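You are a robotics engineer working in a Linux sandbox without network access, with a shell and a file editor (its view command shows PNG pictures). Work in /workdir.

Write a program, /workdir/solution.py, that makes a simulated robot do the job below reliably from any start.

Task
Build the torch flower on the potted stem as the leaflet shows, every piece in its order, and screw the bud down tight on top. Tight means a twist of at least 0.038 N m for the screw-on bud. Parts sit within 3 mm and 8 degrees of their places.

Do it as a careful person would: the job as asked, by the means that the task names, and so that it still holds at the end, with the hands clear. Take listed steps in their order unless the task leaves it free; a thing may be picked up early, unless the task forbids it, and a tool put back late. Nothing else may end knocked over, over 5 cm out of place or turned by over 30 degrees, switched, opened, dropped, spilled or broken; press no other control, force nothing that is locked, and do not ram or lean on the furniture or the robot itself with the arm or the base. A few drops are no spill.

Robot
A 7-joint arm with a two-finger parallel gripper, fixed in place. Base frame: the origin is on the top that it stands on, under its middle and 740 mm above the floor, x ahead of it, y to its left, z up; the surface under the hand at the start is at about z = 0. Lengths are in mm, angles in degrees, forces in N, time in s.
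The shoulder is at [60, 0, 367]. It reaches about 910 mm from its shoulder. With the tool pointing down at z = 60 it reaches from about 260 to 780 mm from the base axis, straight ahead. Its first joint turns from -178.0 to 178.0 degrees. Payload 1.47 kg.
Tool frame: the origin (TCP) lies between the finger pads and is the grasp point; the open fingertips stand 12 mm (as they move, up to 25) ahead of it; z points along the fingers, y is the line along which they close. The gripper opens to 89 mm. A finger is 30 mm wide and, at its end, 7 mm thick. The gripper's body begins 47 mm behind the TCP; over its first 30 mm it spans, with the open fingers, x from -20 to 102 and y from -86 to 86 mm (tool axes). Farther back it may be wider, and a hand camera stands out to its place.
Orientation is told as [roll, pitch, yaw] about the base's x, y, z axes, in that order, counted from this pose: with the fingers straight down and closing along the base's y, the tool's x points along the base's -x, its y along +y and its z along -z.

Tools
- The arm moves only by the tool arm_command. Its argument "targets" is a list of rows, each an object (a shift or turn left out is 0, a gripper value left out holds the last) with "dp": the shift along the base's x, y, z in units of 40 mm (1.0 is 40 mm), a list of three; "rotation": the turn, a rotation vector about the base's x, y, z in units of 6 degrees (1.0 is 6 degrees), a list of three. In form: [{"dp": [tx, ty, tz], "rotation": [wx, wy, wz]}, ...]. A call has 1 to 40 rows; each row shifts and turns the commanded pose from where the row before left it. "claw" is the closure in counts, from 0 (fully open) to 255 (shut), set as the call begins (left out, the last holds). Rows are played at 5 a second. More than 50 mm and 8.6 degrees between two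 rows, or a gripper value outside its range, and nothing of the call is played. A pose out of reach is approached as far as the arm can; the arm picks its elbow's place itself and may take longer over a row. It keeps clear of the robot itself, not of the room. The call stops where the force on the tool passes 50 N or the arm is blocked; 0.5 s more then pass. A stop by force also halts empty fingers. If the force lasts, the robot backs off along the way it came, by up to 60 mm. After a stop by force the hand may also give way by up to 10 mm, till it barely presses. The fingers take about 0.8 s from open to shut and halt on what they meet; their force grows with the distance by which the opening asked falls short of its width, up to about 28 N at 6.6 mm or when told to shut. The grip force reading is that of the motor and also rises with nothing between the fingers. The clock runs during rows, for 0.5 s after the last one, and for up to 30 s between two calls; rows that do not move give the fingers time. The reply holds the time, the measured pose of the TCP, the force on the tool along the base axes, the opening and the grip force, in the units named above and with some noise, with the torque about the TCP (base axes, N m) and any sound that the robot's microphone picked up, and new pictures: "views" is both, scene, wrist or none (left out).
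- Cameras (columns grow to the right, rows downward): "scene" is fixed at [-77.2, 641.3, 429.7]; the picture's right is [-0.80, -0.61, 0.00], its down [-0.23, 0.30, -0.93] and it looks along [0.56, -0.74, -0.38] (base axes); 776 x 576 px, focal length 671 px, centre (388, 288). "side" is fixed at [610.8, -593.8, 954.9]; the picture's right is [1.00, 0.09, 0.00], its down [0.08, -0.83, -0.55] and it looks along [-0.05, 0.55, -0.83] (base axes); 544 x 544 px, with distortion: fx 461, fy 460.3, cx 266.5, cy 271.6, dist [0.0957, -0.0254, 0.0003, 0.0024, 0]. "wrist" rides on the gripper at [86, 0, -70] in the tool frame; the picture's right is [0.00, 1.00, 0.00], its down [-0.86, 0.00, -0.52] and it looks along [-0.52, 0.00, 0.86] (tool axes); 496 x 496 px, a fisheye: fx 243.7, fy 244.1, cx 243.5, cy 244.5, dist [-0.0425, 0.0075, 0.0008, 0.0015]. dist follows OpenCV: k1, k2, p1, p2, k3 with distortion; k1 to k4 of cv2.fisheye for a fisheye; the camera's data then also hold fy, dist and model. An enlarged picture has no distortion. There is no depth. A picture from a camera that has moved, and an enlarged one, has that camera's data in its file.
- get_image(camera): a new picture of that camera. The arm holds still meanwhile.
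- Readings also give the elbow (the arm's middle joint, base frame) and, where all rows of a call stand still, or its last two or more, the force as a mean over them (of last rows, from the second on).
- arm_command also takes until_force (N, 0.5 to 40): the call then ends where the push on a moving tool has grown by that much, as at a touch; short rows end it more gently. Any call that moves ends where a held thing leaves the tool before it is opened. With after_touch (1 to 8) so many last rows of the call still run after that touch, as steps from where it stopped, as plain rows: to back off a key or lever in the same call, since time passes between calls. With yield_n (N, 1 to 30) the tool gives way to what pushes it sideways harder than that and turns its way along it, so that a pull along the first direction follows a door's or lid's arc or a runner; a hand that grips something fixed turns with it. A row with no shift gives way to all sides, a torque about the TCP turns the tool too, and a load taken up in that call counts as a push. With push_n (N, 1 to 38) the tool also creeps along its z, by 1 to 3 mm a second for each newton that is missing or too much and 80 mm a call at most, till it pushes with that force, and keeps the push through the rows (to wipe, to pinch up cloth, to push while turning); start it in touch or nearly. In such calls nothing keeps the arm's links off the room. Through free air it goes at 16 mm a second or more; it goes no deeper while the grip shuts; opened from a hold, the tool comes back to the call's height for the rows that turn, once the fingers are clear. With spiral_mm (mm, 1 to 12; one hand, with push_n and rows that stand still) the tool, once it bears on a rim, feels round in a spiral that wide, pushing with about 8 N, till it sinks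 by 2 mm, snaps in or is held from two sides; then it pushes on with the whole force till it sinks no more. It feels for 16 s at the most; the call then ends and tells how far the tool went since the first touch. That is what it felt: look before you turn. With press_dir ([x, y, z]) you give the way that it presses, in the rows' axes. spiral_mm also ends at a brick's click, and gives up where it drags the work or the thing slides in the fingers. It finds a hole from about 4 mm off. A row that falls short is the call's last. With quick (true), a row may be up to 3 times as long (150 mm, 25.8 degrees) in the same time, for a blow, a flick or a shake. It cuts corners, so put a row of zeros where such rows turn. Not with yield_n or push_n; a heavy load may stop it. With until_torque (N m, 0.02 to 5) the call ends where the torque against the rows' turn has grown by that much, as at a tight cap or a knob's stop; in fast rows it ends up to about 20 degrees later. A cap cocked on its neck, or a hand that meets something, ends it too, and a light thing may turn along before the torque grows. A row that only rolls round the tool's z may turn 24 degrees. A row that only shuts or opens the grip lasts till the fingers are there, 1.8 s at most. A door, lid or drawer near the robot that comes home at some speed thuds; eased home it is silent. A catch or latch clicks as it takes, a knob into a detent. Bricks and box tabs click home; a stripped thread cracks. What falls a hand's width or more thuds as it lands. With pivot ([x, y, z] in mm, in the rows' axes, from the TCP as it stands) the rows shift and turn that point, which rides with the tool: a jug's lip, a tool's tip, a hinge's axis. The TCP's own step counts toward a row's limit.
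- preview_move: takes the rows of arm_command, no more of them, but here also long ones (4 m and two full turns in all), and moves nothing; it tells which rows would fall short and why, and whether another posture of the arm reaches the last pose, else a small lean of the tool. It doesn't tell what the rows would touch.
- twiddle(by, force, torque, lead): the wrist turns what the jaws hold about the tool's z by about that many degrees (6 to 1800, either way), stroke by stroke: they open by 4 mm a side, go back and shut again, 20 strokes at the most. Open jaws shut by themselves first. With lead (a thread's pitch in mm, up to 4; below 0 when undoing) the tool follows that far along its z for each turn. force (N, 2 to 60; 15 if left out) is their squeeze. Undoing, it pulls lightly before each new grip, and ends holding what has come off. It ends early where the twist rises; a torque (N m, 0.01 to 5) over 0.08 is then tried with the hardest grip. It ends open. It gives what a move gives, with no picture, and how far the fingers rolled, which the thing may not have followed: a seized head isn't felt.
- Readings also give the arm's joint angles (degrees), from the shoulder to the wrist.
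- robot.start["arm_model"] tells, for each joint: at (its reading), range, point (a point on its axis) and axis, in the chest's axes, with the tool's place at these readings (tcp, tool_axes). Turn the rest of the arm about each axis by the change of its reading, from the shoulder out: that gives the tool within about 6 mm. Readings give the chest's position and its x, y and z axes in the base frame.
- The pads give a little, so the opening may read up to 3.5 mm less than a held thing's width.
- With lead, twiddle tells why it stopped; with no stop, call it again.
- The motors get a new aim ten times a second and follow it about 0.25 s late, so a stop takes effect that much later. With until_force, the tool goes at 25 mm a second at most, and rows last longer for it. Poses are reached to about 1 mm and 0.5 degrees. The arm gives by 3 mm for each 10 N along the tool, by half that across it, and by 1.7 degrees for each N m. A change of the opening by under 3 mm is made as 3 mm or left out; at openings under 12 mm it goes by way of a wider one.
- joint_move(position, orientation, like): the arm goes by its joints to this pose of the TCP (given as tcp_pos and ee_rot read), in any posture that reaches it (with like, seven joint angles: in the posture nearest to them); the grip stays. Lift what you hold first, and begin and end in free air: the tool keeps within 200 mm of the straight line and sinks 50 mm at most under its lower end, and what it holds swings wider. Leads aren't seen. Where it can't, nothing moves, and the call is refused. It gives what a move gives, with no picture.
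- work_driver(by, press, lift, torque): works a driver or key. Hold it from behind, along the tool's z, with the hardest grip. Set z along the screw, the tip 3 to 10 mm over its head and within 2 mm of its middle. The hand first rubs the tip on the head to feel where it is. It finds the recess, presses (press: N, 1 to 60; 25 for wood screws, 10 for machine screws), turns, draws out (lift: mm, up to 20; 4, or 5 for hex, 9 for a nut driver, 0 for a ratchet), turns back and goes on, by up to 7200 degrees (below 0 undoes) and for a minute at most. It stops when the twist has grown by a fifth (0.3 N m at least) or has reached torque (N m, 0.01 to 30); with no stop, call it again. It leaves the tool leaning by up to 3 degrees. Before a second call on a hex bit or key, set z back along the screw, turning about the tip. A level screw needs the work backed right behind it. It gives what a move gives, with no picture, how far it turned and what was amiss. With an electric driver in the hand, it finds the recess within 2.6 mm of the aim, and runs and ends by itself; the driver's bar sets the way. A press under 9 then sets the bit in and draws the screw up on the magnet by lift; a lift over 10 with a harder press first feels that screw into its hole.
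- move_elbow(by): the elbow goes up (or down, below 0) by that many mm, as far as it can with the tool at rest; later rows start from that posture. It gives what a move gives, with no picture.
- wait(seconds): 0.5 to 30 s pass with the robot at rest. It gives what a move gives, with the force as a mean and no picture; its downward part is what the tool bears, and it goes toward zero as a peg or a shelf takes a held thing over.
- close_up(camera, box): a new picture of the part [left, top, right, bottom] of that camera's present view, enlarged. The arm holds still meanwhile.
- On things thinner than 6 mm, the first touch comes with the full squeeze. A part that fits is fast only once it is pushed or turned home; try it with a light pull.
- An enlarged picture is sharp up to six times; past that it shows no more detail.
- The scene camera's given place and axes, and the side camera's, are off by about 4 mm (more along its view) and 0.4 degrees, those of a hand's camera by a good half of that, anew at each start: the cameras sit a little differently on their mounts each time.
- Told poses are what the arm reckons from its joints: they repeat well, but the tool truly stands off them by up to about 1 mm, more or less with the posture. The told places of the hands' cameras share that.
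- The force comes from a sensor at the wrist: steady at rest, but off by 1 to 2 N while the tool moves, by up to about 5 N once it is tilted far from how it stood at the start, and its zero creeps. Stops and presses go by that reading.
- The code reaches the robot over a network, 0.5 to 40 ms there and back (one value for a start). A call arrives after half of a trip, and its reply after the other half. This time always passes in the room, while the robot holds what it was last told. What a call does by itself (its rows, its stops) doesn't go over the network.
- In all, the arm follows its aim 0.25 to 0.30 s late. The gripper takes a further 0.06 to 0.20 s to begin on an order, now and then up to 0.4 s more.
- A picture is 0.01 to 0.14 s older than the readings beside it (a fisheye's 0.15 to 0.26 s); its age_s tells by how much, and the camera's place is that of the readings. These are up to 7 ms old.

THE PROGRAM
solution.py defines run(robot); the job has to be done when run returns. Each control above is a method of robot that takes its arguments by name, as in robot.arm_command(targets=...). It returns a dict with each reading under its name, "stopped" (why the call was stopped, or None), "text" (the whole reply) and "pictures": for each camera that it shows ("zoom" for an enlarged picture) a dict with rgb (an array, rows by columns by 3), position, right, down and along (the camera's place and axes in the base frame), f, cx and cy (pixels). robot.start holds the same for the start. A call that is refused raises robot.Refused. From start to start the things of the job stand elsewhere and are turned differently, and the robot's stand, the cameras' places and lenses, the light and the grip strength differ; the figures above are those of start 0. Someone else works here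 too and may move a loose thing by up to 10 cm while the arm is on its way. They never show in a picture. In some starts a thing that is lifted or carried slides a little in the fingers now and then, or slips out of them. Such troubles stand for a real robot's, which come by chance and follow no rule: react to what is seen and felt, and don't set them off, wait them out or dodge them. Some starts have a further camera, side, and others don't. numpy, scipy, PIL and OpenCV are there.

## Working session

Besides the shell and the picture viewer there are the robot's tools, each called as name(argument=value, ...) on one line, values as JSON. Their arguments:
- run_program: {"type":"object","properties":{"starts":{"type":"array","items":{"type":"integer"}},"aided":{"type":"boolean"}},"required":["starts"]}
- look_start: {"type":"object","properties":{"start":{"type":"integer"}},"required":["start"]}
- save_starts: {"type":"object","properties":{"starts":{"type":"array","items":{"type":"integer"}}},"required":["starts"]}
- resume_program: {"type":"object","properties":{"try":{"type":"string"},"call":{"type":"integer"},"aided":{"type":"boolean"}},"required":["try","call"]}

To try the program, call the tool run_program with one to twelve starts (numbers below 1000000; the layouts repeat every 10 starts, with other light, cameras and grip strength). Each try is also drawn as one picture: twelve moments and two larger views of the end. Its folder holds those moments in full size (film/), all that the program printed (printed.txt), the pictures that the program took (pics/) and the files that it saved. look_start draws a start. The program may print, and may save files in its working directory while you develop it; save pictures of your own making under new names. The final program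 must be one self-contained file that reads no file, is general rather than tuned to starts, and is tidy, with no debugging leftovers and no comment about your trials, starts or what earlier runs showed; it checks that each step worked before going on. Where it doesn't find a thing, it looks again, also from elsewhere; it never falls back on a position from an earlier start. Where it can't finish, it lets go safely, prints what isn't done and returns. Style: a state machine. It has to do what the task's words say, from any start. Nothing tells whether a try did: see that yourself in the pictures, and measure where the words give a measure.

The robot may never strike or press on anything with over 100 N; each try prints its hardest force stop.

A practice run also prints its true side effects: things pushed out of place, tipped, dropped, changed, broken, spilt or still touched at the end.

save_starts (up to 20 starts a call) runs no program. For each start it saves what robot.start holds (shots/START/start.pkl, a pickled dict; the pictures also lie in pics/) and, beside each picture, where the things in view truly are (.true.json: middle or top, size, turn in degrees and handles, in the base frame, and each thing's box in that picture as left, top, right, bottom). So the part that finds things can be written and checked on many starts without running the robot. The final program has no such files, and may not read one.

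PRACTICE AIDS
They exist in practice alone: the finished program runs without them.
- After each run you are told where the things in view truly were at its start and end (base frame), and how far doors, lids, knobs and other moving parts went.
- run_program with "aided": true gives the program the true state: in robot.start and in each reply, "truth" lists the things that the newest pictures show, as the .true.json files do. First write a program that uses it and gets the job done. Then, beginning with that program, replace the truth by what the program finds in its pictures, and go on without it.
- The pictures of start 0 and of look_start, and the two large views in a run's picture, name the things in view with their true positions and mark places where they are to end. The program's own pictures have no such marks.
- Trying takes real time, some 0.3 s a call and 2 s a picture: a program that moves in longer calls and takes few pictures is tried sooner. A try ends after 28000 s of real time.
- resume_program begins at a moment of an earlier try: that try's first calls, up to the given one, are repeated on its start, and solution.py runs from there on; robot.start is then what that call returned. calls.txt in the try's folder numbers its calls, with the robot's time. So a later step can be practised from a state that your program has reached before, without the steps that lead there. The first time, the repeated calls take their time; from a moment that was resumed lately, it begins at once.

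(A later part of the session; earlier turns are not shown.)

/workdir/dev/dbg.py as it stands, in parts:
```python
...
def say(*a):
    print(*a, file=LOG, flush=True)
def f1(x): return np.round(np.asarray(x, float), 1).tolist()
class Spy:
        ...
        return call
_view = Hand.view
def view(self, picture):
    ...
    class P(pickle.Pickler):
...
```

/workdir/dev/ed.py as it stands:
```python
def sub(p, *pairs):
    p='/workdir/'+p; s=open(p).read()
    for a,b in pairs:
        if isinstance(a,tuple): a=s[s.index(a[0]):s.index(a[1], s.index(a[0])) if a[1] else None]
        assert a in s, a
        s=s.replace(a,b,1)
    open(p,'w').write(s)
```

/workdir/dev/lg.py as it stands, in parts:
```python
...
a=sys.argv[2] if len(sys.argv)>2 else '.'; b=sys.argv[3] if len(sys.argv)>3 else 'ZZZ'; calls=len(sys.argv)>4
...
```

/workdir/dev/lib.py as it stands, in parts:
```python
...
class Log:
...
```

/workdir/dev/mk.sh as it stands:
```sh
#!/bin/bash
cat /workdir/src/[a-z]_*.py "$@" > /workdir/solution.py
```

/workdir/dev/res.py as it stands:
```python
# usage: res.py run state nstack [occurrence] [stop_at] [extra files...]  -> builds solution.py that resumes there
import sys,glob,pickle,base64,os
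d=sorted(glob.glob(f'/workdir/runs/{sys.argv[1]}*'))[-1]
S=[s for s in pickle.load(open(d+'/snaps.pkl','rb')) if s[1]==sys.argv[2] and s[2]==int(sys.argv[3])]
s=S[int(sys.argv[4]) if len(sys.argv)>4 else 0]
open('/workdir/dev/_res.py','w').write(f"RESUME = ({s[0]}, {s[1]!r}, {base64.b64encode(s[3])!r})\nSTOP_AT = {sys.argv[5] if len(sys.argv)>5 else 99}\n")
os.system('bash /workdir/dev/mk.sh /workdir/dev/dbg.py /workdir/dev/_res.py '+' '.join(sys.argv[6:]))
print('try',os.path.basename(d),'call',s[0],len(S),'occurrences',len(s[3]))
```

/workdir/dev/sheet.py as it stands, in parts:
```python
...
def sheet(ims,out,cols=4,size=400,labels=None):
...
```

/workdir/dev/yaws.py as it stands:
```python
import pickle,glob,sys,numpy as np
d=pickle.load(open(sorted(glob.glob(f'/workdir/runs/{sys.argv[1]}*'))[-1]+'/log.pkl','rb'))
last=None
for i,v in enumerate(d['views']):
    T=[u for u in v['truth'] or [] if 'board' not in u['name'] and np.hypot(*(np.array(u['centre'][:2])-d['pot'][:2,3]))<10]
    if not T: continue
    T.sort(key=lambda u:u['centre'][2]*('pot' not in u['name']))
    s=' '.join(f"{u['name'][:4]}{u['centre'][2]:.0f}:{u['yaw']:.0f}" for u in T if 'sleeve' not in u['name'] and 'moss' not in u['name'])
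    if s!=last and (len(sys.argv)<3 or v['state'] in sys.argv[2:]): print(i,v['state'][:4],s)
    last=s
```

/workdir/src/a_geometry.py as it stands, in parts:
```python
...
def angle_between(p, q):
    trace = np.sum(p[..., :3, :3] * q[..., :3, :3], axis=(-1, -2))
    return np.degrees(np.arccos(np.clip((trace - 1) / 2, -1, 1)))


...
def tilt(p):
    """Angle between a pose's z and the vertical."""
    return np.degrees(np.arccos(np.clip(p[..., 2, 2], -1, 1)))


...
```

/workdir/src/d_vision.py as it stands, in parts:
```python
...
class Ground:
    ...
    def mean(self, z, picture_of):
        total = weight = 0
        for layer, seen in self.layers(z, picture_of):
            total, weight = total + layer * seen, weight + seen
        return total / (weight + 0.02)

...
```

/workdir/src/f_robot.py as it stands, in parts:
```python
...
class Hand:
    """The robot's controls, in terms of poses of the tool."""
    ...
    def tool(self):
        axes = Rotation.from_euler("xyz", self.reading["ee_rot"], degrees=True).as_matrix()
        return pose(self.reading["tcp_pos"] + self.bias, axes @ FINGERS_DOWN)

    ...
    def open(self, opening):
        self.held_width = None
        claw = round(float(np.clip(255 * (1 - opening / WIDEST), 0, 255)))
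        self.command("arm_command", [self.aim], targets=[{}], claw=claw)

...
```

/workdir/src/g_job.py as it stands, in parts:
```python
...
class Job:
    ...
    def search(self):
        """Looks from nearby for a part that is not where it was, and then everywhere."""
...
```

```bash
cd /workdir && python dev/lg.py 035_start85 '^SURVEY 13' '^SCREW 13' c | sed -n '/CHOOSE/,$p' | grep -v joint | cut -c1-200 | tail -22; python dev/yaws.py 035_start84 inspect adjust regrip carry thread | tail -22 | sed 's/ribb.*smal/smal/' | cut -c1-170
```

```text
   c707 926s arm_c {1,claw: 145} [34.1,-359.4,316.2] F [0.3,0.6,-0.5] T 0.0 w 38.0
   c711 936s arm_c {9} [253.2,515.3,74.9] F [0.6,0.2,0.3] T -0.02 w 38.0
  fit#228 screw-on bud 0.97 moved [-0.5,-1.3,-0.6] 0.2deg err[0.9,-0.6,-0.6] tilt 97.5/97 |PICK
   c713 937s arm_c {1} [252.8,513.5,75.1] F [0.6,0.6,0.3] T -0.04 w 38.0
   c714 940s arm_c {15,uf4.0} [270.5,513.8,33.2] F [0.3,0.5,0.4] T -0.04 w 38.0
   c715 942s arm_c {1,claw: 255} [270.5,513.8,33.1] F [0.6,0.4,0.4] T -0.03 w 23.6
   c716 943s arm_c {5,uf12} [271.4,513.2,47.3] F [0.8,0.2,0.1] T -0.02 w 23.6 |CARRY
   c717 946s arm_c {8} [271.4,513.4,297.5] F [0.8,0.4,0.1] T -0.03 w 23.6
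   c720 950s arm_c {3} [320.3,338.2,319.1] F [0.3,0.1,0.3] T -0.06 w 23.6
  fit#229 screw-on bud 0.97 moved [0.1,-0.2,0.4] 2.3deg err[0.7,-0.2,-1.1] tilt 33.2/32
   c723 952s arm_c {6} [456.4,387.0,321.9] F [0.2,0.0,0.0] T -0.04 w 23.6
  fit#230 stem 0.96 moved [-0.2,-0.0,-0.1] 0.0deg err[0.5,1.1] |THREAD
   c725 954s arm_c {5} [413.6,291.5,407.8] F [0.0,0.6,-0.5] T -0.04 w 23.6
   c726 957s arm_c {6} [413.2,291.5,266.5] F [0.5,0.6,-0.2] T -0.09 w 23.6
   c727 959s arm_c {8,uf3.5} [413.5,291.2,257.1] F [0.6,0.1,0.5] T -0.07 w 23.6 ! row 8: force |RELEASE
   c728 960s arm_c {1,claw: 145} [413.9,292.0,257.0] F [0.3,0.6,-0.1] T -0.07 w 38.0
   c729 961s arm_c {4} [401.1,328.5,234.7] F [0.4,0.5,-0.4] T -0.08 w 38.0 |INSPECT
   c730 963s arm_c {6} [401.2,328.8,443.7] F [0.3,0.4,-0.3] T -0.07 w 38.4
   c731 964s arm_c {1,claw: 0} [401.2,328.6,443.9] F [0.4,0.5,-0.1] T -0.09 w 88.8
   c736 971s arm_c {3} [434.3,212.4,325.6] F [0.5,0.5,-0.2] T 0.0 w 88.8
   c738 973s arm_c {5} [367.6,301.2,325.4] F [0.4,0.5,-0.1] T 0.0 w 88.8
  fit#231 screw-on bud 0.98 moved [0.1,-0.6,-0.5] 0.7deg err[0.6,0.6,-0.1] tilt 0.4/0
160 thre weig118:89 smal176:44 wide261:72
161 insp weig118:89 smal176:44 wide196:73
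167 insp weig118:89 smal176:44 wide196:73 medi212:-86
173 insp weig118:90 smal176:45 wide196:74 medi212:-86 narr227:126
175 adju weig118:90 smal176:44 wide196:73 medi211:-86 narr226:126
176 adju weig118:90 smal176:45 wide196:75 medi211:-85 narr226:133
177 insp weig118:90 smal176:45 wide196:75 medi212:-85 narr227:133
183 thre weig118:90 smal176:45 wide196:75 medi212:-85 narr227:133 scre270:37
191 insp weig118:89 smal176:44 wide196:74 medi212:-88 narr227:123 scre260:37
194 regr weig118:89 smal176:44 wide196:74 medi212:-88 narr227:123 scre259:167
196 regr weig118:89 smal176:44 wide196:74 medi212:-88 narr227:123 scre259:-62
198 regr weig118:89 smal176:44 wide196:73 medi212:-89 narr227:122 scre258:67
200 regr weig118:89 smal176:43 wide196:73 medi212:-89 narr227:122 scre257:-162
202 regr weig118:88 smal176:43 wide196:73 medi212:-89 narr227:122 scre257:-30
204 regr weig118:88 smal176:43 wide196:73 medi212:-89 narr227:122 scre256:99
206 regr weig118:88 smal176:43 wide196:73 medi212:-89 narr227:122 scre255:-130
208 regr weig118:88 smal176:43 wide196:72 medi212:-89 narr227:122 scre255:3
210 regr weig118:88 smal176:43 wide196:72 medi212:-90 narr227:121 scre254:134
212 regr weig118:88 smal176:42 wide196:72 medi212:-90 narr227:121 scre254:69
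213 regr weig118:87 smal176:42 wide196:72 medi212:-90 narr227:121 scre254:47
214 regr weig118:83 smal176:38 wide196:68 medi212:-94 narr227:117 scre254:31
215 insp weig118:70 smal176:25 wide196:55 medi212:-107 narr227:104 scre254:18
```

```bash
cd /workdir && python dev/lg.py 035_start84 '^CHOOSE 13' '^SCREW 13' c | grep -v joint | cut -c1-200; python - <<'E'
exec(open('/workdir/dev/lib.py').read())
L=Log('035_start84')
for i in range(181,192):
    v=L[i]; T={u['name']:u for u in v.truth}
    print(i,v.state,[(k[:4],T[k]['centre'][2],T[k]['yaw']) for k in('narrow petal cup','screw-on bud') if k in T])
sheet([L[i].rgb for i in (181,182,183,184,189,190)],'v/a.png',3,420)
E
```

```text
CHOOSE 13 screw-on bud
  plan cost 3.0 lean 55 wtilt 22 contact 17.6 drop 0 brush 0.0 width 26.4 pick [251.0,284.0,33.0] |REACH
   c652 846s arm_c {1,claw: 145} [337.4,367.3,290.3] F [0.3,-0.6,0.4] T 0.03 w 38.1
   c654 851s arm_c {9} [235.6,290.4,74.0] F [0.5,-0.3,0.1] T 0.01 w 38.1
  fit#264 screw-on bud 0.70 moved [0.1,2.2,0.1] 4.5deg err[0.0,-1.7,1.1] tilt 80.7/84 |PICK
   c656 852s arm_c {1} [235.5,293.0,74.1] F [0.5,-0.4,0.2] T 0.02 w 38.1
   c657 855s arm_c {15,uf4.0} [251.6,286.4,31.2] F [0.3,-0.5,0.6] T 0.03 w 38.1
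   c658 856s arm_c {1,claw: 255} [252.9,286.9,31.1] F [1.5,-0.5,0.7] T 0.02 w 23.7
   c659 858s arm_c {5,uf12} [253.6,286.5,44.7] F [0.2,-0.4,0.1] T 0.03 w 23.7 |CARRY
   c660 860s arm_c {8} [253.6,286.7,293.5] F [0.1,-0.5,0.1] T 0.04 w 23.7
   c663 865s arm_c {3} [446.5,384.9,295.8] F [-0.1,-1.1,0.2] T -0.12 w 23.7
  fit#265 screw-on bud 0.95 moved [-0.5,0.1,0.1] 2.5deg err[0.2,-0.9,0.9] tilt 7.0/8
   c666 867s arm_c {4} [437.1,288.8,290.2] F [0.1,-1.3,0.5] T -0.17 w 23.7
  fit#266 stem 0.89 moved [0.3,-0.0,-0.3] 0.0deg err[-0.3,-0.2] |THREAD
   c668 868s arm_c {2} [412.7,345.7,293.5] F [0.1,-1.3,0.3] T -0.16 w 23.7
   c669 869s arm_c {2} [412.2,345.6,272.8] F [0.4,-1.2,0.2] T -0.15 w 23.7
   c670 870s arm_c {8,uf3.5} [412.2,345.3,266.9] F [0.1,-1.8,0.3] T -0.14 w 23.7 ! row 6: force
   c671 871s arm_c {2} [411.8,345.4,273.6] F [0.3,-1.5,0.8] T -0.19 w 23.7
  fit#267 screw-on bud 0.98 moved [-0.0,0.0,-0.1] 0.7deg err[-0.6,-0.4,0.8] tilt 0.4/2
   c673 872s arm_c {2} [414.1,345.6,273.3] F [0.2,-1.6,0.6] T -0.2 w 23.7
   c674 874s arm_c {8,uf3.5} [414.2,345.7,268.1] F [0.2,-1.3,1.3] T -0.15 w 23.7 ! row 5: force
   c675 875s arm_c {2} [414.1,345.6,273.2] F [0.2,-1.1,0.3] T -0.13 w 23.7
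  fit#268 screw-on bud 0.98 moved [-0.0,-0.0,-0.1] 0.4deg err[-0.6,-1.0,0.1] tilt 0.6/1
   c677 876s arm_c {2} [410.5,346.2,272.8] F [0.1,-1.2,0.4] T -0.15 w 23.7
   c678 878s arm_c {8,uf3.5} [410.7,346.2,267.9] F [-0.2,-1.3,1.2] T -0.14 w 23.7 ! row 6: force
   c679 879s arm_c {2} [410.3,346.1,273.1] F [-0.2,-1.1,0.7] T -0.14 w 23.7
  fit#269 screw-on bud 1.00 moved [-0.0,0.0,-0.1] 0.4deg err[-0.0,-0.4,0.3] tilt 0.3/1
   c681 880s arm_c {2} [412.7,346.3,272.9] F [0.1,-1.5,0.6] T -0.19 w 23.7
   c682 881s arm_c {8,uf3.5} [412.9,346.5,267.9] F [0.3,-1.5,1.3] T -0.19 w 23.7 ! row 6: force
   c683 882s arm_c {2} [412.8,346.5,273.0] F [0.2,-1.1,0.7] T -0.14 w 23.7
  fit#270 screw-on bud 0.97 moved [-0.0,0.0,-0.0] 0.4deg err[0.2,-0.0,0.2] tilt 0.4/1
   c685 883s arm_c {2} [410.4,344.1,273.9] F [0.3,-1.1,0.8] T -0.13 w 23.7
   c686 885s arm_c {8,uf3.5} [410.3,344.0,267.6] F [0.1,-1.2,1.5] T -0.12 w 23.7 ! row 7: force
   c687 886s arm_c {2} [410.3,344.0,272.7] F [0.5,-1.3,0.3] T -0.16 w 23.7
  fit#271 screw-on bud 1.00 moved [-0.0,0.0,0.0] 0.4deg err[-0.3,-0.8,-0.1] tilt 0.3/1
   c689 887s arm_c {2} [413.4,344.3,273.3] F [0.2,-1.4,0.5] T -0.16 w 23.7
   c690 889s arm_c {8,uf3.5} [413.5,344.1,267.9] F [0.4,-1.0,1.8] T -0.09 w 23.7 ! row 7: force
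   c691 890s arm_c {2} [413.0,344.0,273.3] F [0.3,-1.3,0.3] T -0.15 w 23.7
  fit#272 screw-on bud 0.97 moved [-0.0,-0.0,-0.0] 0.5deg err[-0.4,-0.5,0.6] tilt 0.3/1
   c693 891s arm_c {2} [408.5,345.8,273.3] F [0.4,-1.0,0.3] T -0.12 w 23.7
   c694 893s arm_c {8,uf3.5} [408.6,346.3,267.6] F [0.3,-1.6,1.8] T -0.19 w 23.7 ! row 6: force
   c695 894s arm_c {2} [408.5,346.2,272.9] F [0.3,-1.3,0.2] T -0.15 w 23.7
  fit#273 screw-on bud 0.97 moved [-0.0,0.0,-0.0] 0.4deg err[-0.2,-0.3,-0.0] tilt 0.4/1
   c697 895s arm_c {2} [415.9,344.7,272.8] F [0.5,-1.0,0.6] T -0.11 w 23.7
   c698 896s arm_c {8,uf3.5} [416.0,344.8,267.9] F [0.3,-0.9,1.6] T -0.08 w 23.7 ! row 6: force
   c699 898s arm_c {2} [416.1,344.6,273.1] F [0.3,-1.4,0.6] T -0.17 w 23.7
  fit#274 screw-on bud 0.98 moved [-0.0,0.0,-0.0] 0.4deg err[-0.8,-0.2,-0.0] tilt 0.3/1
   c701 898s arm_c {2} [411.7,346.0,273.6] F [0.2,-1.3,0.7] T -0.16 w 23.7
   c702 901s arm_c {8,uf3.5} [412.0,345.4,263.0] F [0.6,-0.9,1.3] T -0.16 w 23.7 ! row 8: force |RELEASE
   c703 902s arm_c {1,claw: 145} [412.0,345.6,263.5] F [0.2,-0.6,2.7] T -0.2 w 38.1
   c704 903s arm_c {4} [451.1,341.6,284.3] F [0.8,-1.3,0.4] T -0.15 w 38.1 |INSPECT
   c705 904s arm_c {2} [451.4,341.6,322.8] F [0.3,-1.1,0.6] T -0.13 w 38.1
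   c706 906s arm_c {1,claw: 0} [451.1,340.8,322.8] F [0.1,-1.1,0.6] T -0.14 w 89.0
   c708 910s arm_c {3} [416.5,291.4,325.0] F [0.5,-0.4,0.5] T 0.04 w 89.0
   c710 912s arm_c {5} [337.6,367.7,324.9] F [0.5,-0.1,0.4] T 0.03 w 89.0
  fit#275 screw-on bud 0.97 moved [0.2,0.2,-0.4] 1.5deg err[-0.1,-1.0,0.0] tilt 0.1/0
181 carry [('narr', 227.0, 133.0), ('scre', 290.0, 37.0)]
182 carry [('narr', 227.0, 133.0), ('scre', 287.0, 37.0)]
183 thread [('narr', 227.0, 133.0), ('scre', 270.0, 37.0)]
184 thread [('narr', 227.0, 133.0), ('scre', 270.0, 37.0)]
185 thread [('narr', 227.0, 133.0), ('scre', 270.0, 37.0)]
186 thread [('narr', 227.0, 133.0), ('scre', 270.0, 37.0)]
187 thread [('narr', 227.0, 133.0), ('scre', 270.0, 37.0)]
188 thread [('narr', 227.0, 133.0), ('scre', 270.0, 37.0)]
189 thread [('narr', 227.0, 133.0), ('scre', 270.0, 37.0)]
190 thread [('narr', 227.0, 133.0), ('scre', 270.0, 37.0)]
191 inspect [('narr', 227.0, 123.0), ('scre', 260.0, 37.0)]
```

View /workdir/v/a.png

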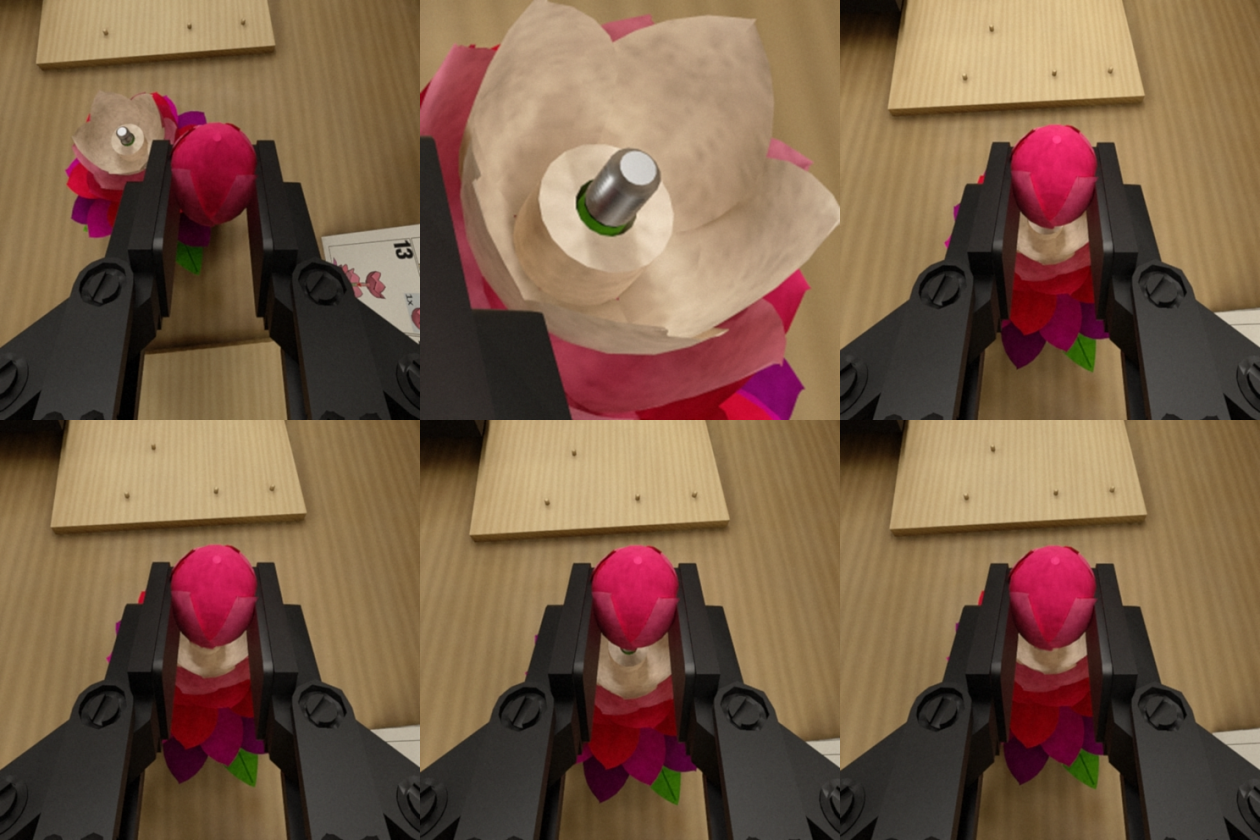

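```bash
cd /workdir && cat > dev/probes.py <<'E'
import sys,re,glob,numpy as np,collections
C=collections.defaultdict(list)
for f in sorted(sum([glob.glob(f'/workdir/runs/{a}*/log.txt') for a in sys.argv[1:]],[])):
    st='';P=[]
    for l in list(open(f))+['END 0']:
        if l[0].isupper():
            if st=='THREAD' and P:
                C[n].append(len(P)); P=np.array(P)
                if len(P)>2 or (n==13 and len(P)>1): print(f.split('/')[-2][4:],n,l.split()[0],' '.join('(%.1f %.1f|%.1f)'%tuple(p) for p in P-P[-1]*[1,1,0]-[0,0,np.max(P[:,2])]))
            st=l.split()[0]; P=[]
            if st=='THREAD': n=int(l.split()[1])
        if st=='THREAD' and re.search(r"'until_force': (3.5|6.0)",l): P.append(eval(re.search(r'\} (\[.*?\])',l).group(1)))
print({k:round(float(np.mean(v)),1) for k,v in C.items()}, len(C[13]))
E
python dev/probes.py 029 03 | cut -c1-260
```

```text
start65 7 RELEASE (-1.2 1.0|0.0) (-1.4 -0.6|0.0) (-2.9 2.8|0.0) (-0.7 2.1|0.0) (-1.0 -1.8|-0.1) (-4.3 1.6|-0.1) (-3.4 -0.1|0.0) (0.0 0.0|-16.2)
start65 9 RELEASE (0.4 0.4|-0.1) (0.2 0.7|-0.2) (0.2 0.6|0.0) (0.2 0.8|-0.2) (0.1 0.7|-0.3) (0.0 0.0|-5.8)
start65 10 RELEASE (0.5 0.3|0.0) (0.3 0.2|0.0) (0.0 0.0|-3.6)
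start65 12 RELEASE (0.0 0.1|0.0) (0.2 0.1|0.0) (0.1 -0.2|-0.2) (-0.1 0.1|-1.5) (-0.4 0.3|-1.1) (0.0 0.2|-1.5) (0.3 -0.2|-1.6) (0.2 0.0|-1.7) (-0.4 -0.3|-1.5) (-0.4 -0.3|-1.7) (-0.1 0.2|-1.8) (0.0 0.0|-1.8)
start65 13 RELEASE (1.6 -1.3|0.0) (0.0 0.0|-3.3)
start66 7 RELEASE (-0.1 0.0|-0.3) (0.0 0.2|-0.3) (0.2 0.4|-0.3) (-0.9 0.6|-0.1) (0.2 0.5|-0.4) (-0.2 0.4|-0.2) (-1.2 -0.3|0.0) (-0.2 0.7|-0.2) (0.0 -0.7|-0.4) (0.2 -0.4|-0.4) (-0.7 -0.1|-0.3) (0.0 0.0|-0.4)
start66 12 RELEASE (0.7 1.1|-0.2) (0.2 0.1|0.0) (0.1 1.0|-0.4) (-0.2 1.1|0.0) (0.6 1.6|-0.8) (0.7 0.4|-0.8) (-0.5 0.3|-1.0) (-0.2 1.1|-1.2) (0.0 1.8|-1.2) (1.3 0.8|-1.2) (0.3 -0.1|-1.6) (0.0 0.0|-1.6)
start69 0 SET_DOWN (2.2 2.4|-0.6) (0.7 2.6|0.0) (3.9 3.3|-0.1) (2.3 4.8|-0.2) (1.2 1.4|-0.9) (-0.7 1.9|0.0) (3.7 1.1|-1.5) (3.0 3.1|-0.2) (-0.5 4.9|-0.3) (5.8 2.1|-0.5) (5.5 5.6|-0.4) (0.0 0.0|-0.2)
start69 0 RELEASE (-0.3 -0.2|-0.2) (-0.4 -0.1|-0.2) (-0.5 -0.2|-0.3) (-1.5 -0.1|0.0) (-0.3 0.0|-0.1) (-0.5 0.1|0.0) (-0.6 0.2|-0.2) (-0.1 -0.9|-0.3) (-0.8 -0.8|-0.3) (0.0 0.0|-5.4)
start76 2 RELEASE (1.3 0.5|0.0) (-0.2 0.0|-10.0) (0.0 0.0|-14.7)
start76 13 RELEASE (1.2 0.2|-1.3) (2.7 0.4|0.0) (0.0 0.0|-4.9)
start77 2 RELEASE (1.9 0.5|0.0) (0.4 1.1|-10.1) (0.2 0.7|-10.5) (0.3 1.0|-10.1) (0.4 1.2|-10.1) (0.0 1.1|-10.3) (0.2 1.1|-10.0) (0.1 1.1|-10.0) (0.0 0.0|-16.5)
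start77 6 RELEASE (0.3 0.2|-0.1) (0.6 0.9|0.0) (0.0 0.0|-5.0)
start77 11 RELEASE (1.1 0.1|-0.6) (0.9 1.1|-0.9) (0.8 -2.2|0.0) (2.3 2.7|-0.2) (-0.1 -0.4|-11.2) (0.2 -0.2|-11.2) (0.1 -0.4|-11.1) (-0.1 -0.1|-11.2) (-0.1 -0.3|-11.3) (-0.3 -0.3|-11.2) (0.0 -0.1|-11.3) (0.0 0.0|-11.4)
start77 13 SET_DOWN (2.6 -1.2|-0.5) (3.7 -0.3|-0.6) (1.1 -2.4|-0.5) (4.6 -0.6|-0.5) (4.7 1.5|-0.4) (0.7 -0.1|-0.4) (2.9 -3.3|-0.1) (3.0 2.8|-1.3) (-0.6 -2.7|-0.2) (6.0 0.8|0.0) (5.6 -2.4|-0.2) (0.0 0.0|-0.2)
start77 13 SET_DOWN (-3.2 -0.5|-0.4) (-3.2 -1.8|-0.6) (-4.1 0.8|-0.2) (-2.0 -2.3|-0.3) (-3.4 -3.5|-0.3) (-6.5 -0.8|-0.2) (-3.9 2.1|-0.1) (-1.2 0.9|-0.2) (-0.7 -3.3|-0.1) (-6.5 2.8|-0.2) (-4.7 -2.9|0.0) (0.0 0.0|-0.3)
start77 13 SET_DOWN (-0.2 3.2|-2.1) (-0.7 3.8|-1.9) (1.1 0.9|-0.2) (-0.9 5.3|-0.3) (-1.6 1.0|-0.4) (1.5 2.8|-0.1) (-2.6 3.3|0.0) (-2.0 5.6|-0.2) (2.0 5.3|-0.1) (-0.4 6.8|-0.1) (-3.2 6.3|-0.2) (0.0 0.0|0.0)
start78 4 RELEASE (0.2 0.2|-0.1) (0.2 0.1|-0.2) (0.3 -0.1|-0.2) (-0.1 0.1|-0.3) (0.0 -0.2|-0.2) (0.0 -0.1|-0.2) (0.0 0.0|-0.4) (0.2 -0.2|-0.3) (0.2 0.0|-0.3) (0.5 -0.5|0.0) (0.2 -0.2|-0.2) (0.0 0.0|-0.2)
start78 10 RELEASE (1.1 -0.6|-0.2) (1.0 -0.6|0.0) (1.2 -0.4|0.0) (0.0 0.0|-4.4)
start78 12 RELEASE (0.3 0.4|-0.4) (0.5 0.3|0.0) (-0.8 0.2|0.0) (0.7 0.0|-0.4) (0.5 0.1|-0.1) (0.7 0.1|-0.4) (0.8 0.0|-0.4) (0.8 0.1|-0.3) (0.6 -0.1|-0.4) (0.9 0.1|-0.7) (0.0 0.0|-0.3) (0.0 0.0|-0.3)
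start78 13 RELEASE (1.2 -2.6|-0.1) (2.0 -1.7|-0.1) (1.1 -4.8|0.0) (2.1 -0.4|-0.3) (4.0 -3.9|-0.2) (-0.1 -2.8|-0.1) (4.2 -0.5|-0.2) (0.0 -5.7|-0.3) (0.0 0.0|-5.1)
start86 4 RELEASE (0.1 -0.8|-0.4) (-0.2 -0.6|-0.1) (-0.4 -0.6|-0.1) (-0.3 -0.7|-0.3) (-0.3 -0.7|0.0) (-0.4 -0.6|-0.3) (-0.3 -0.6|-0.2) (-0.4 -0.7|-0.2) (-0.2 -0.6|-0.2) (-0.2 -0.2|-0.3) (0.0 -0.3|-0.2) (0.0 0.0|-0.2)
start86 10 RELEASE (0.0 0.2|0.0) (0.4 -0.1|0.0) (0.2 -0.2|-0.1) (0.0 0.0|-4.2)
start87 0 RELEASE (-0.1 0.2|-0.1) (0.0 0.0|-0.2) (0.1 -0.1|0.0) (0.1 0.0|0.0) (0.1 0.0|0.0) (-0.1 0.0|-0.1) (-0.2 -0.3|-0.1) (-0.1 -0.1|-0.1) (0.0 0.0|0.0) (0.3 0.0|-0.1) (0.0 0.0|-0.1) (0.0 0.0|0.0)
start87 3 RELEASE (0.5 -1.1|-0.8) (1.7 -0.6|-0.9) (-1.0 -1.8|0.0) (0.0 0.0|-16.4)
start87 5 RELEASE (2.1 0.1|-0.8) (3.8 -0.5|0.0) (0.0 0.0|-17.2)
start87 9 RELEASE (0.5 -0.5|0.0) (-0.2 -0.8|0.0) (0.9 -0.5|-0.3) (0.3 -0.8|-0.3) (0.0 0.0|-4.8)
start87 13 RELEASE (1.0 0.4|-0.7) (1.1 -0.2|-0.5) (1.3 -0.5|0.0) (1.4 -0.7|-0.1) (1.2 -1.2|0.0) (0.0 0.0|-5.0)
start89 3 RELEASE (0.3 0.5|0.0) (0.0 0.6|-0.2) (0.0 0.0|-0.5)
start89 8 RELEASE (0.1 -0.3|-0.4) (0.1 -0.1|0.0) (0.3 -0.2|-0.3) (0.1 -0.2|-0.2) (0.4 -0.2|-0.5) (0.2 -0.2|-0.3) (0.2 -0.3|-0.2) (0.4 -0.2|-0.3) (0.5 0.0|-0.3) (0.2 -0.1|-0.3) (0.0 0.0|-7.1)
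start89 9 RELEASE (0.0 -0.5|0.0) (0.1 -0.3|-0.2) (0.4 -0.6|-0.2) (0.0 -0.4|-0.6) (0.0 -0.4|-0.1) (0.3 -0.6|0.0) (0.0 0.0|-6.2)
start81 2 RELEASE (0.9 -0.5|-0.2) (0.7 -0.4|0.0) (0.0 0.0|-4.6)
start81 4 RELEASE (0.4 0.4|0.0) (0.8 0.6|-0.1) (0.1 0.2|-0.3) (0.0 0.0|-5.0)
start82 7 RELEASE (-0.5 0.8|0.0) (-0.7 0.6|-0.1) (0.0 0.0|-5.8)
start82 8 RELEASE (0.2 0.1|-0.1) (0.1 0.1|0.0) (0.0 0.0|-5.8)
start82 9 RELEASE (0.2 2.1|-0.8) (0.8 3.8|0.0) (0.0 0.0|-16.5)
start82 10 RELEASE (0.6 -0.6|0.0) (-0.3 0.3|-10.0) (0.0 0.1|-10.1) (-0.1 0.3|-10.0) (0.0 0.0|-14.4)
start83 4 RELEASE (0.7 -0.3|-0.3) (0.6 -0.3|-0.1) (0.5 -0.4|-0.1) (0.5 -0.4|-0.1) (0.4 -0.7|-0.1) (0.3 -0.6|0.0) (0.6 0.3|-0.1) (-0.1 -0.8|-0.1) (0.0 0.0|-7.2)
start84 1 RELEASE (0.7 -0.9|-0.3) (1.2 -0.5|-0.2) (1.2 -1.0|-0.1) (1.1 -1.1|0.0) (1.0 0.0|-0.1) (0.0 0.0|-5.8)
start84 4 RELEASE (0.2 0.0|0.0) (0.1 -0.6|-0.2) (0.4 0.0|-0.1) (0.4 0.2|-0.2) (0.1 0.2|-0.1) (0.1 -0.2|-0.1) (0.2 -0.6|-0.2) (0.0 0.0|-5.3)
start84 5 RELEASE (0.8 -0.9|-0.1) (0.3 -1.1|0.0) (0.3 -1.0|0.0) (0.0 0.0|-5.0)
start84 9 RELEASE (-0.2 0.3|-0.1) (0.0 0.2|0.0) (-0.2 0.3|-0.1) (-0.1 0.2|0.0) (-0.2 0.2|0.0) (0.0 0.0|-5.7)
start84 10 RELEASE (0.9 -0.8|0.0) (1.9 -1.7|-0.2) (0.2 0.5|-11.0) (-0.1 0.4|-11.0) (0.0 0.0|-16.0)
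start84 11 RELEASE (0.2 -0.1|0.0) (0.2 0.3|0.0) (0.0 0.0|-3.6)
start84 12 RELEASE (-0.3 0.0|0.0) (-0.5 0.1|-0.2) (-0.4 0.4|-0.1) (-0.9 -0.8|-0.6) (0.5 0.2|-0.3) (0.1 0.2|-0.1) (-0.1 0.1|0.0) (0.1 -0.4|-0.3) (0.2 -0.4|-0.4) (0.0 -0.5|-0.5) (-0.2 -0.4|-0.4) (0.0 0.0|-0.1)
start84 13 RELEASE (0.2 -0.1|-1.2) (2.2 0.3|0.0) (-1.3 0.8|-0.2) (0.9 1.1|-0.2) (-1.7 -1.4|-0.5) (1.5 -1.3|-0.2) (-3.4 0.9|-0.5) (4.0 -0.6|-0.2) (0.0 0.0|-5.1)
start85 10 RELEASE (0.7 0.5|-0.3) (-0.1 1.2|0.0) (-0.4 0.7|-0.1) (0.0 0.0|-4.9)
start85 13 SET_DOWN (-0.7 4.5|-0.2) (-0.1 3.2|-0.3) (-2.5 4.0|-0.7) (2.0 3.2|-0.1) (-0.9 2.1|-0.1) (-3.7 6.4|-0.4) (1.5 6.0|-0.2) (-4.7 4.1|-0.2) (-2.8 2.5|-0.2) (1.7 1.9|0.0) (-1.3 6.8|-0.1) (0.0 0.0|-0.1)
start88 3 RELEASE (-0.4 -0.1|-0.3) (-0.1 0.0|-0.4) (-0.1 0.1|-0.1) (0.0 -0.6|-0.1) (-0.1 0.0|-0.1) (-0.1 -0.2|0.0) (-0.1 0.1|-0.2) (0.0 0.0|0.0) (-0.2 -0.1|0.0) (-0.2 0.1|-0.2) (-0.1 -0.2|-0.1) (0.0 0.0|-0.3)
start88 10 RELEASE (1.0 -0.1|0.0) (0.8 -0.2|-0.1) (0.0 0.0|-5.6)
start91 0 RELEASE (-1.7 -1.5|-0.8) (-2.3 -1.0|0.0) (0.9 -1.7|-0.8) (-0.3 0.0|-11.1) (0.0 -0.1|-11.0) (-0.1 -0.1|-11.0) (-0.2 -0.1|-11.1) (-0.3 -0.2|-11.0) (0.2 -0.2|-10.9) (-0.1 -0.1|-11.1) (0.1 -0.2|-11.0) (0.0 0.0|-11.0)
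start91 12 RELEASE (0.8 0.0|0.0) (0.5 -0.3|-0.1) (0.0 0.0|-4.3)
{0: 3.2, 1: 1.5, 2: 1.8, 3: 1.9, 4: 3.1, 5: 1.5, 6: 1.3, 7: 2.2, 8: 1.8, 9: 2.5, 10: 2.3, 11: 2.0, 12: 3.7, 13: 4.4} 20
```

```bash
cd /workdir && python dev/lg.py 035_start91 '^THREAD 0' '^RELEASE 0' c | cut -c1-150 | sed -n '10,26p'; grep -n -E "^(15[0-9]|9[0-9]) " runs/035_start91/calls.txt | head -3 | cut -c1-300; head -3 runs/035_start91/calls.txt | cut -c1-300
```

```text
  fit#184 moss disc 0.99 moved [-0.4,0.0,-0.1] 0.3deg err[-1.0,0.7,0.6] tilt 0.2/0
   c149 133s arm_c {2} [451.5,-65.2,268.1] F [-1.2,-0.1,-0.1] T -0.02 w 53.1
   c150 135s arm_c {14,uf3.5} [451.6,-65.3,262.6] F [-1.4,-0.4,0.5] T -0.04 w 53.1 ! row 6: force
   c151 136s arm_c {2} [451.8,-65.1,268.7] F [-0.9,-0.1,0.0] T -0.02 w 53.1
  fit#185 moss disc 1.00 moved [-0.2,-0.0,-0.1] 0.3deg err[-1.5,0.3,-0.3] tilt 0.3/0
   c153 137s arm_c {2} [450.2,-63.6,268.7] F [-0.9,-0.1,0.0] T -0.02 w 53.1
   c154 140s arm_c {14,uf3.5} [450.4,-63.6,252.3] F [-1.0,-0.4,0.5] T -0.03 w 53.1 ! row 13: force
   c155 141s arm_c {1} [450.5,-63.7,254.4] F [-1.0,-0.2,-0.1] T -0.02 w 53.1
   c156 142s arm_c {1} [450.4,-63.7,254.3] F [-0.9,-0.2,0.0] T -0.02 w 53.1
   c157 143s arm_c {6,uf3.5} [450.7,-63.7,252.4] F [-1.2,-0.2,0.6] T -0.03 w 53.1 ! row 4: force
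   c158 144s arm_c {1} [450.6,-63.6,254.6] F [-0.8,-0.1,0.1] T -0.02 w 53.1
   c159 145s arm_c {1} [450.6,-63.6,254.4] F [-1.0,-0.1,0.0] T -0.02 w 53.1
   c160 146s arm_c {6,uf3.5} [450.6,-63.7,252.4] F [-0.9,-0.2,0.5] T -0.01 w 53.1 ! row 4: force
   c161 147s arm_c {1} [450.5,-63.8,254.6] F [-0.9,-0.3,0.0] T -0.03 w 53.1
   c162 148s arm_c {1} [450.4,-63.8,254.4] F [-0.9,-0.3,-0.1] T -0.04 w 53.1
   c163 149s arm_c {6,uf3.5} [450.5,-63.7,252.3] F [-0.8,-0.2,0.4] T -0.02 w 53.1 ! row 5: force
   c164 150s arm_c {1} [450.7,-63.7,254.7] F [-0.6,-0.2,0.1] T -0.02 w 53.1
90:90 42.3 s close_up
91:91 42.4 s close_up
92:92 42.4 s close_up
1 1.6 s arm_command
2 5.1 s joint_move
3 6.3 s arm_command
```

```bash
cd /workdir && grep -h -o "the commanded pose.*" runs/035_start91/log.txt | sed 's/[-0-9.]\+/N/g' | sort | uniq -c | sort -rn | head -5 | cut -c1-300; python - <<'E'
exec(open('dev/ed.py').read())
sub('dev/dbg.py',("_view = Hand.view","""_command = Hand.command
def command(self, control, course, **k):
    r = _command(self, control, course, **k)
    if J[0] and J[0].state_name == 'thread':
        j = J[0]; say('     off', f1(self.tool[:3, 3] - self.aim[:3, 3]), f'{angle_between(self.tool, self.aim):.1f}deg base', f1((self.tool @ j.held)[:3, 3] - j.pot[:3, 3]), 'aimbase', f1((self.aim @ j.held)[:2, 3] - j.pot[:2, 3]), f'tilt {tilt(self.tool @ j.held):.1f}')
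    return r
Hand.command = command
_view = Hand.view"""))
E
python dev/res.py 035_start91 thread 0 0 1
```

```text
     19 the commanded pose now lies on the row's line, as far along as the tool got stopped in row N: the force on the tool changed by as much as was asked; the commanded pose now lies on the row's line, as far along as the tool got
      1 the commanded pose is now the measured one stopped in row N: the torque grew by the amount asked; the commanded pose is now the measured one
      1 the commanded pose is now the measured one stopped in row N: the held thing left the tool; the commanded pose is now the measured one
try 035_start91 call 139 1 occurrences 45209
```

resume_program(try="035_start91", call=139, aided=true)

```text
start 91: the program ran to its end; ended at 154 s after 20 calls; force stops 0; side effects: none; picture: runs/036_start91/film.png
truly, at the start (base frame, mm): weighted stem pot middle [445.0, -64.0, 118.0], turned -27.0 degrees; moss disc middle [165.0, 133.0, 23.0], turned -45.0 degrees; ribbon bow middle [304.0, 283.0, 24.0], turned -95.0 degrees; leaf pair middle [245.0, -24.0, 11.0], turned -36.0 degrees; stem sleeve middle [382.0, 78.0, 6.0], turned -135.0 degrees; leaf pair middle [277.0, 218.0, 26.0], turned -45.0 degrees; stem sleeve middle [439.0, 195.0, 26.0], turned -95.0 degrees; calyx middle [272.0, 124.0, 24.0], turned -45.0 degrees; large whorl middle [809.0, -218.0, 26.0], turned -45.0 degrees; medium whorl middle [713.0, -115.0, 26.0], turned -45.0 degrees; small whorl middle [721.0, -318.0, 29.0], turned -45.0 degrees; wide petal cup middle [645.0, -262.0, 35.0], turned -154.0 degrees; medium petal cup middle [569.0, -223.0, 35.0], turned -45.0 degrees; narrow petal cup middle [593.0, -372.0, 17.0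], turned -119.0 degrees; screw-on bud middle [467.0, 142.0, 14.0], turned -22.0 degrees; greenery board middle [278.0, 161.0, 13.0], turned -45.0 degrees
truly, at the end (base frame, mm): weighted stem pot middle [445.0, -64.0, 118.0], turned -27.0 degrees; moss disc middle [445.0, -64.0, 47.0], turned -74.0 degrees; ribbon bow middle [304.0, 283.0, 24.0], turned -95.0 degrees; leaf pair middle [245.0, -24.0, 11.0], turned -36.0 degrees; stem sleeve middle [382.0, 78.0, 6.0], turned -135.0 degrees; leaf pair middle [277.0, 218.0, 26.0], turned -45.0 degrees; stem sleeve middle [439.0, 195.0, 26.0], turned -95.0 degrees; calyx middle [272.0, 124.0, 24.0], turned -45.0 degrees; large whorl middle [809.0, -218.0, 26.0], turned -45.0 degrees; medium whorl middle [713.0, -115.0, 26.0], turned -45.0 degrees; small whorl middle [721.0, -318.0, 29.0], turned -45.0 degrees; wide petal cup middle [645.0, -262.0, 35.0], turned -154.0 degrees; medium petal cup middle [569.0, -223.0, 35.0], turned -45.0 degrees; narrow petal cup middle [593.0, -372.0, 17.0], turned -119.0 degrees; screw-on bud middle [467.0, 142.0, 14.0], turned -20.0 degrees; greenery board middle [278.0, 161.0, 13.0], turned -45.0 degrees
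0:thread release inspect
```

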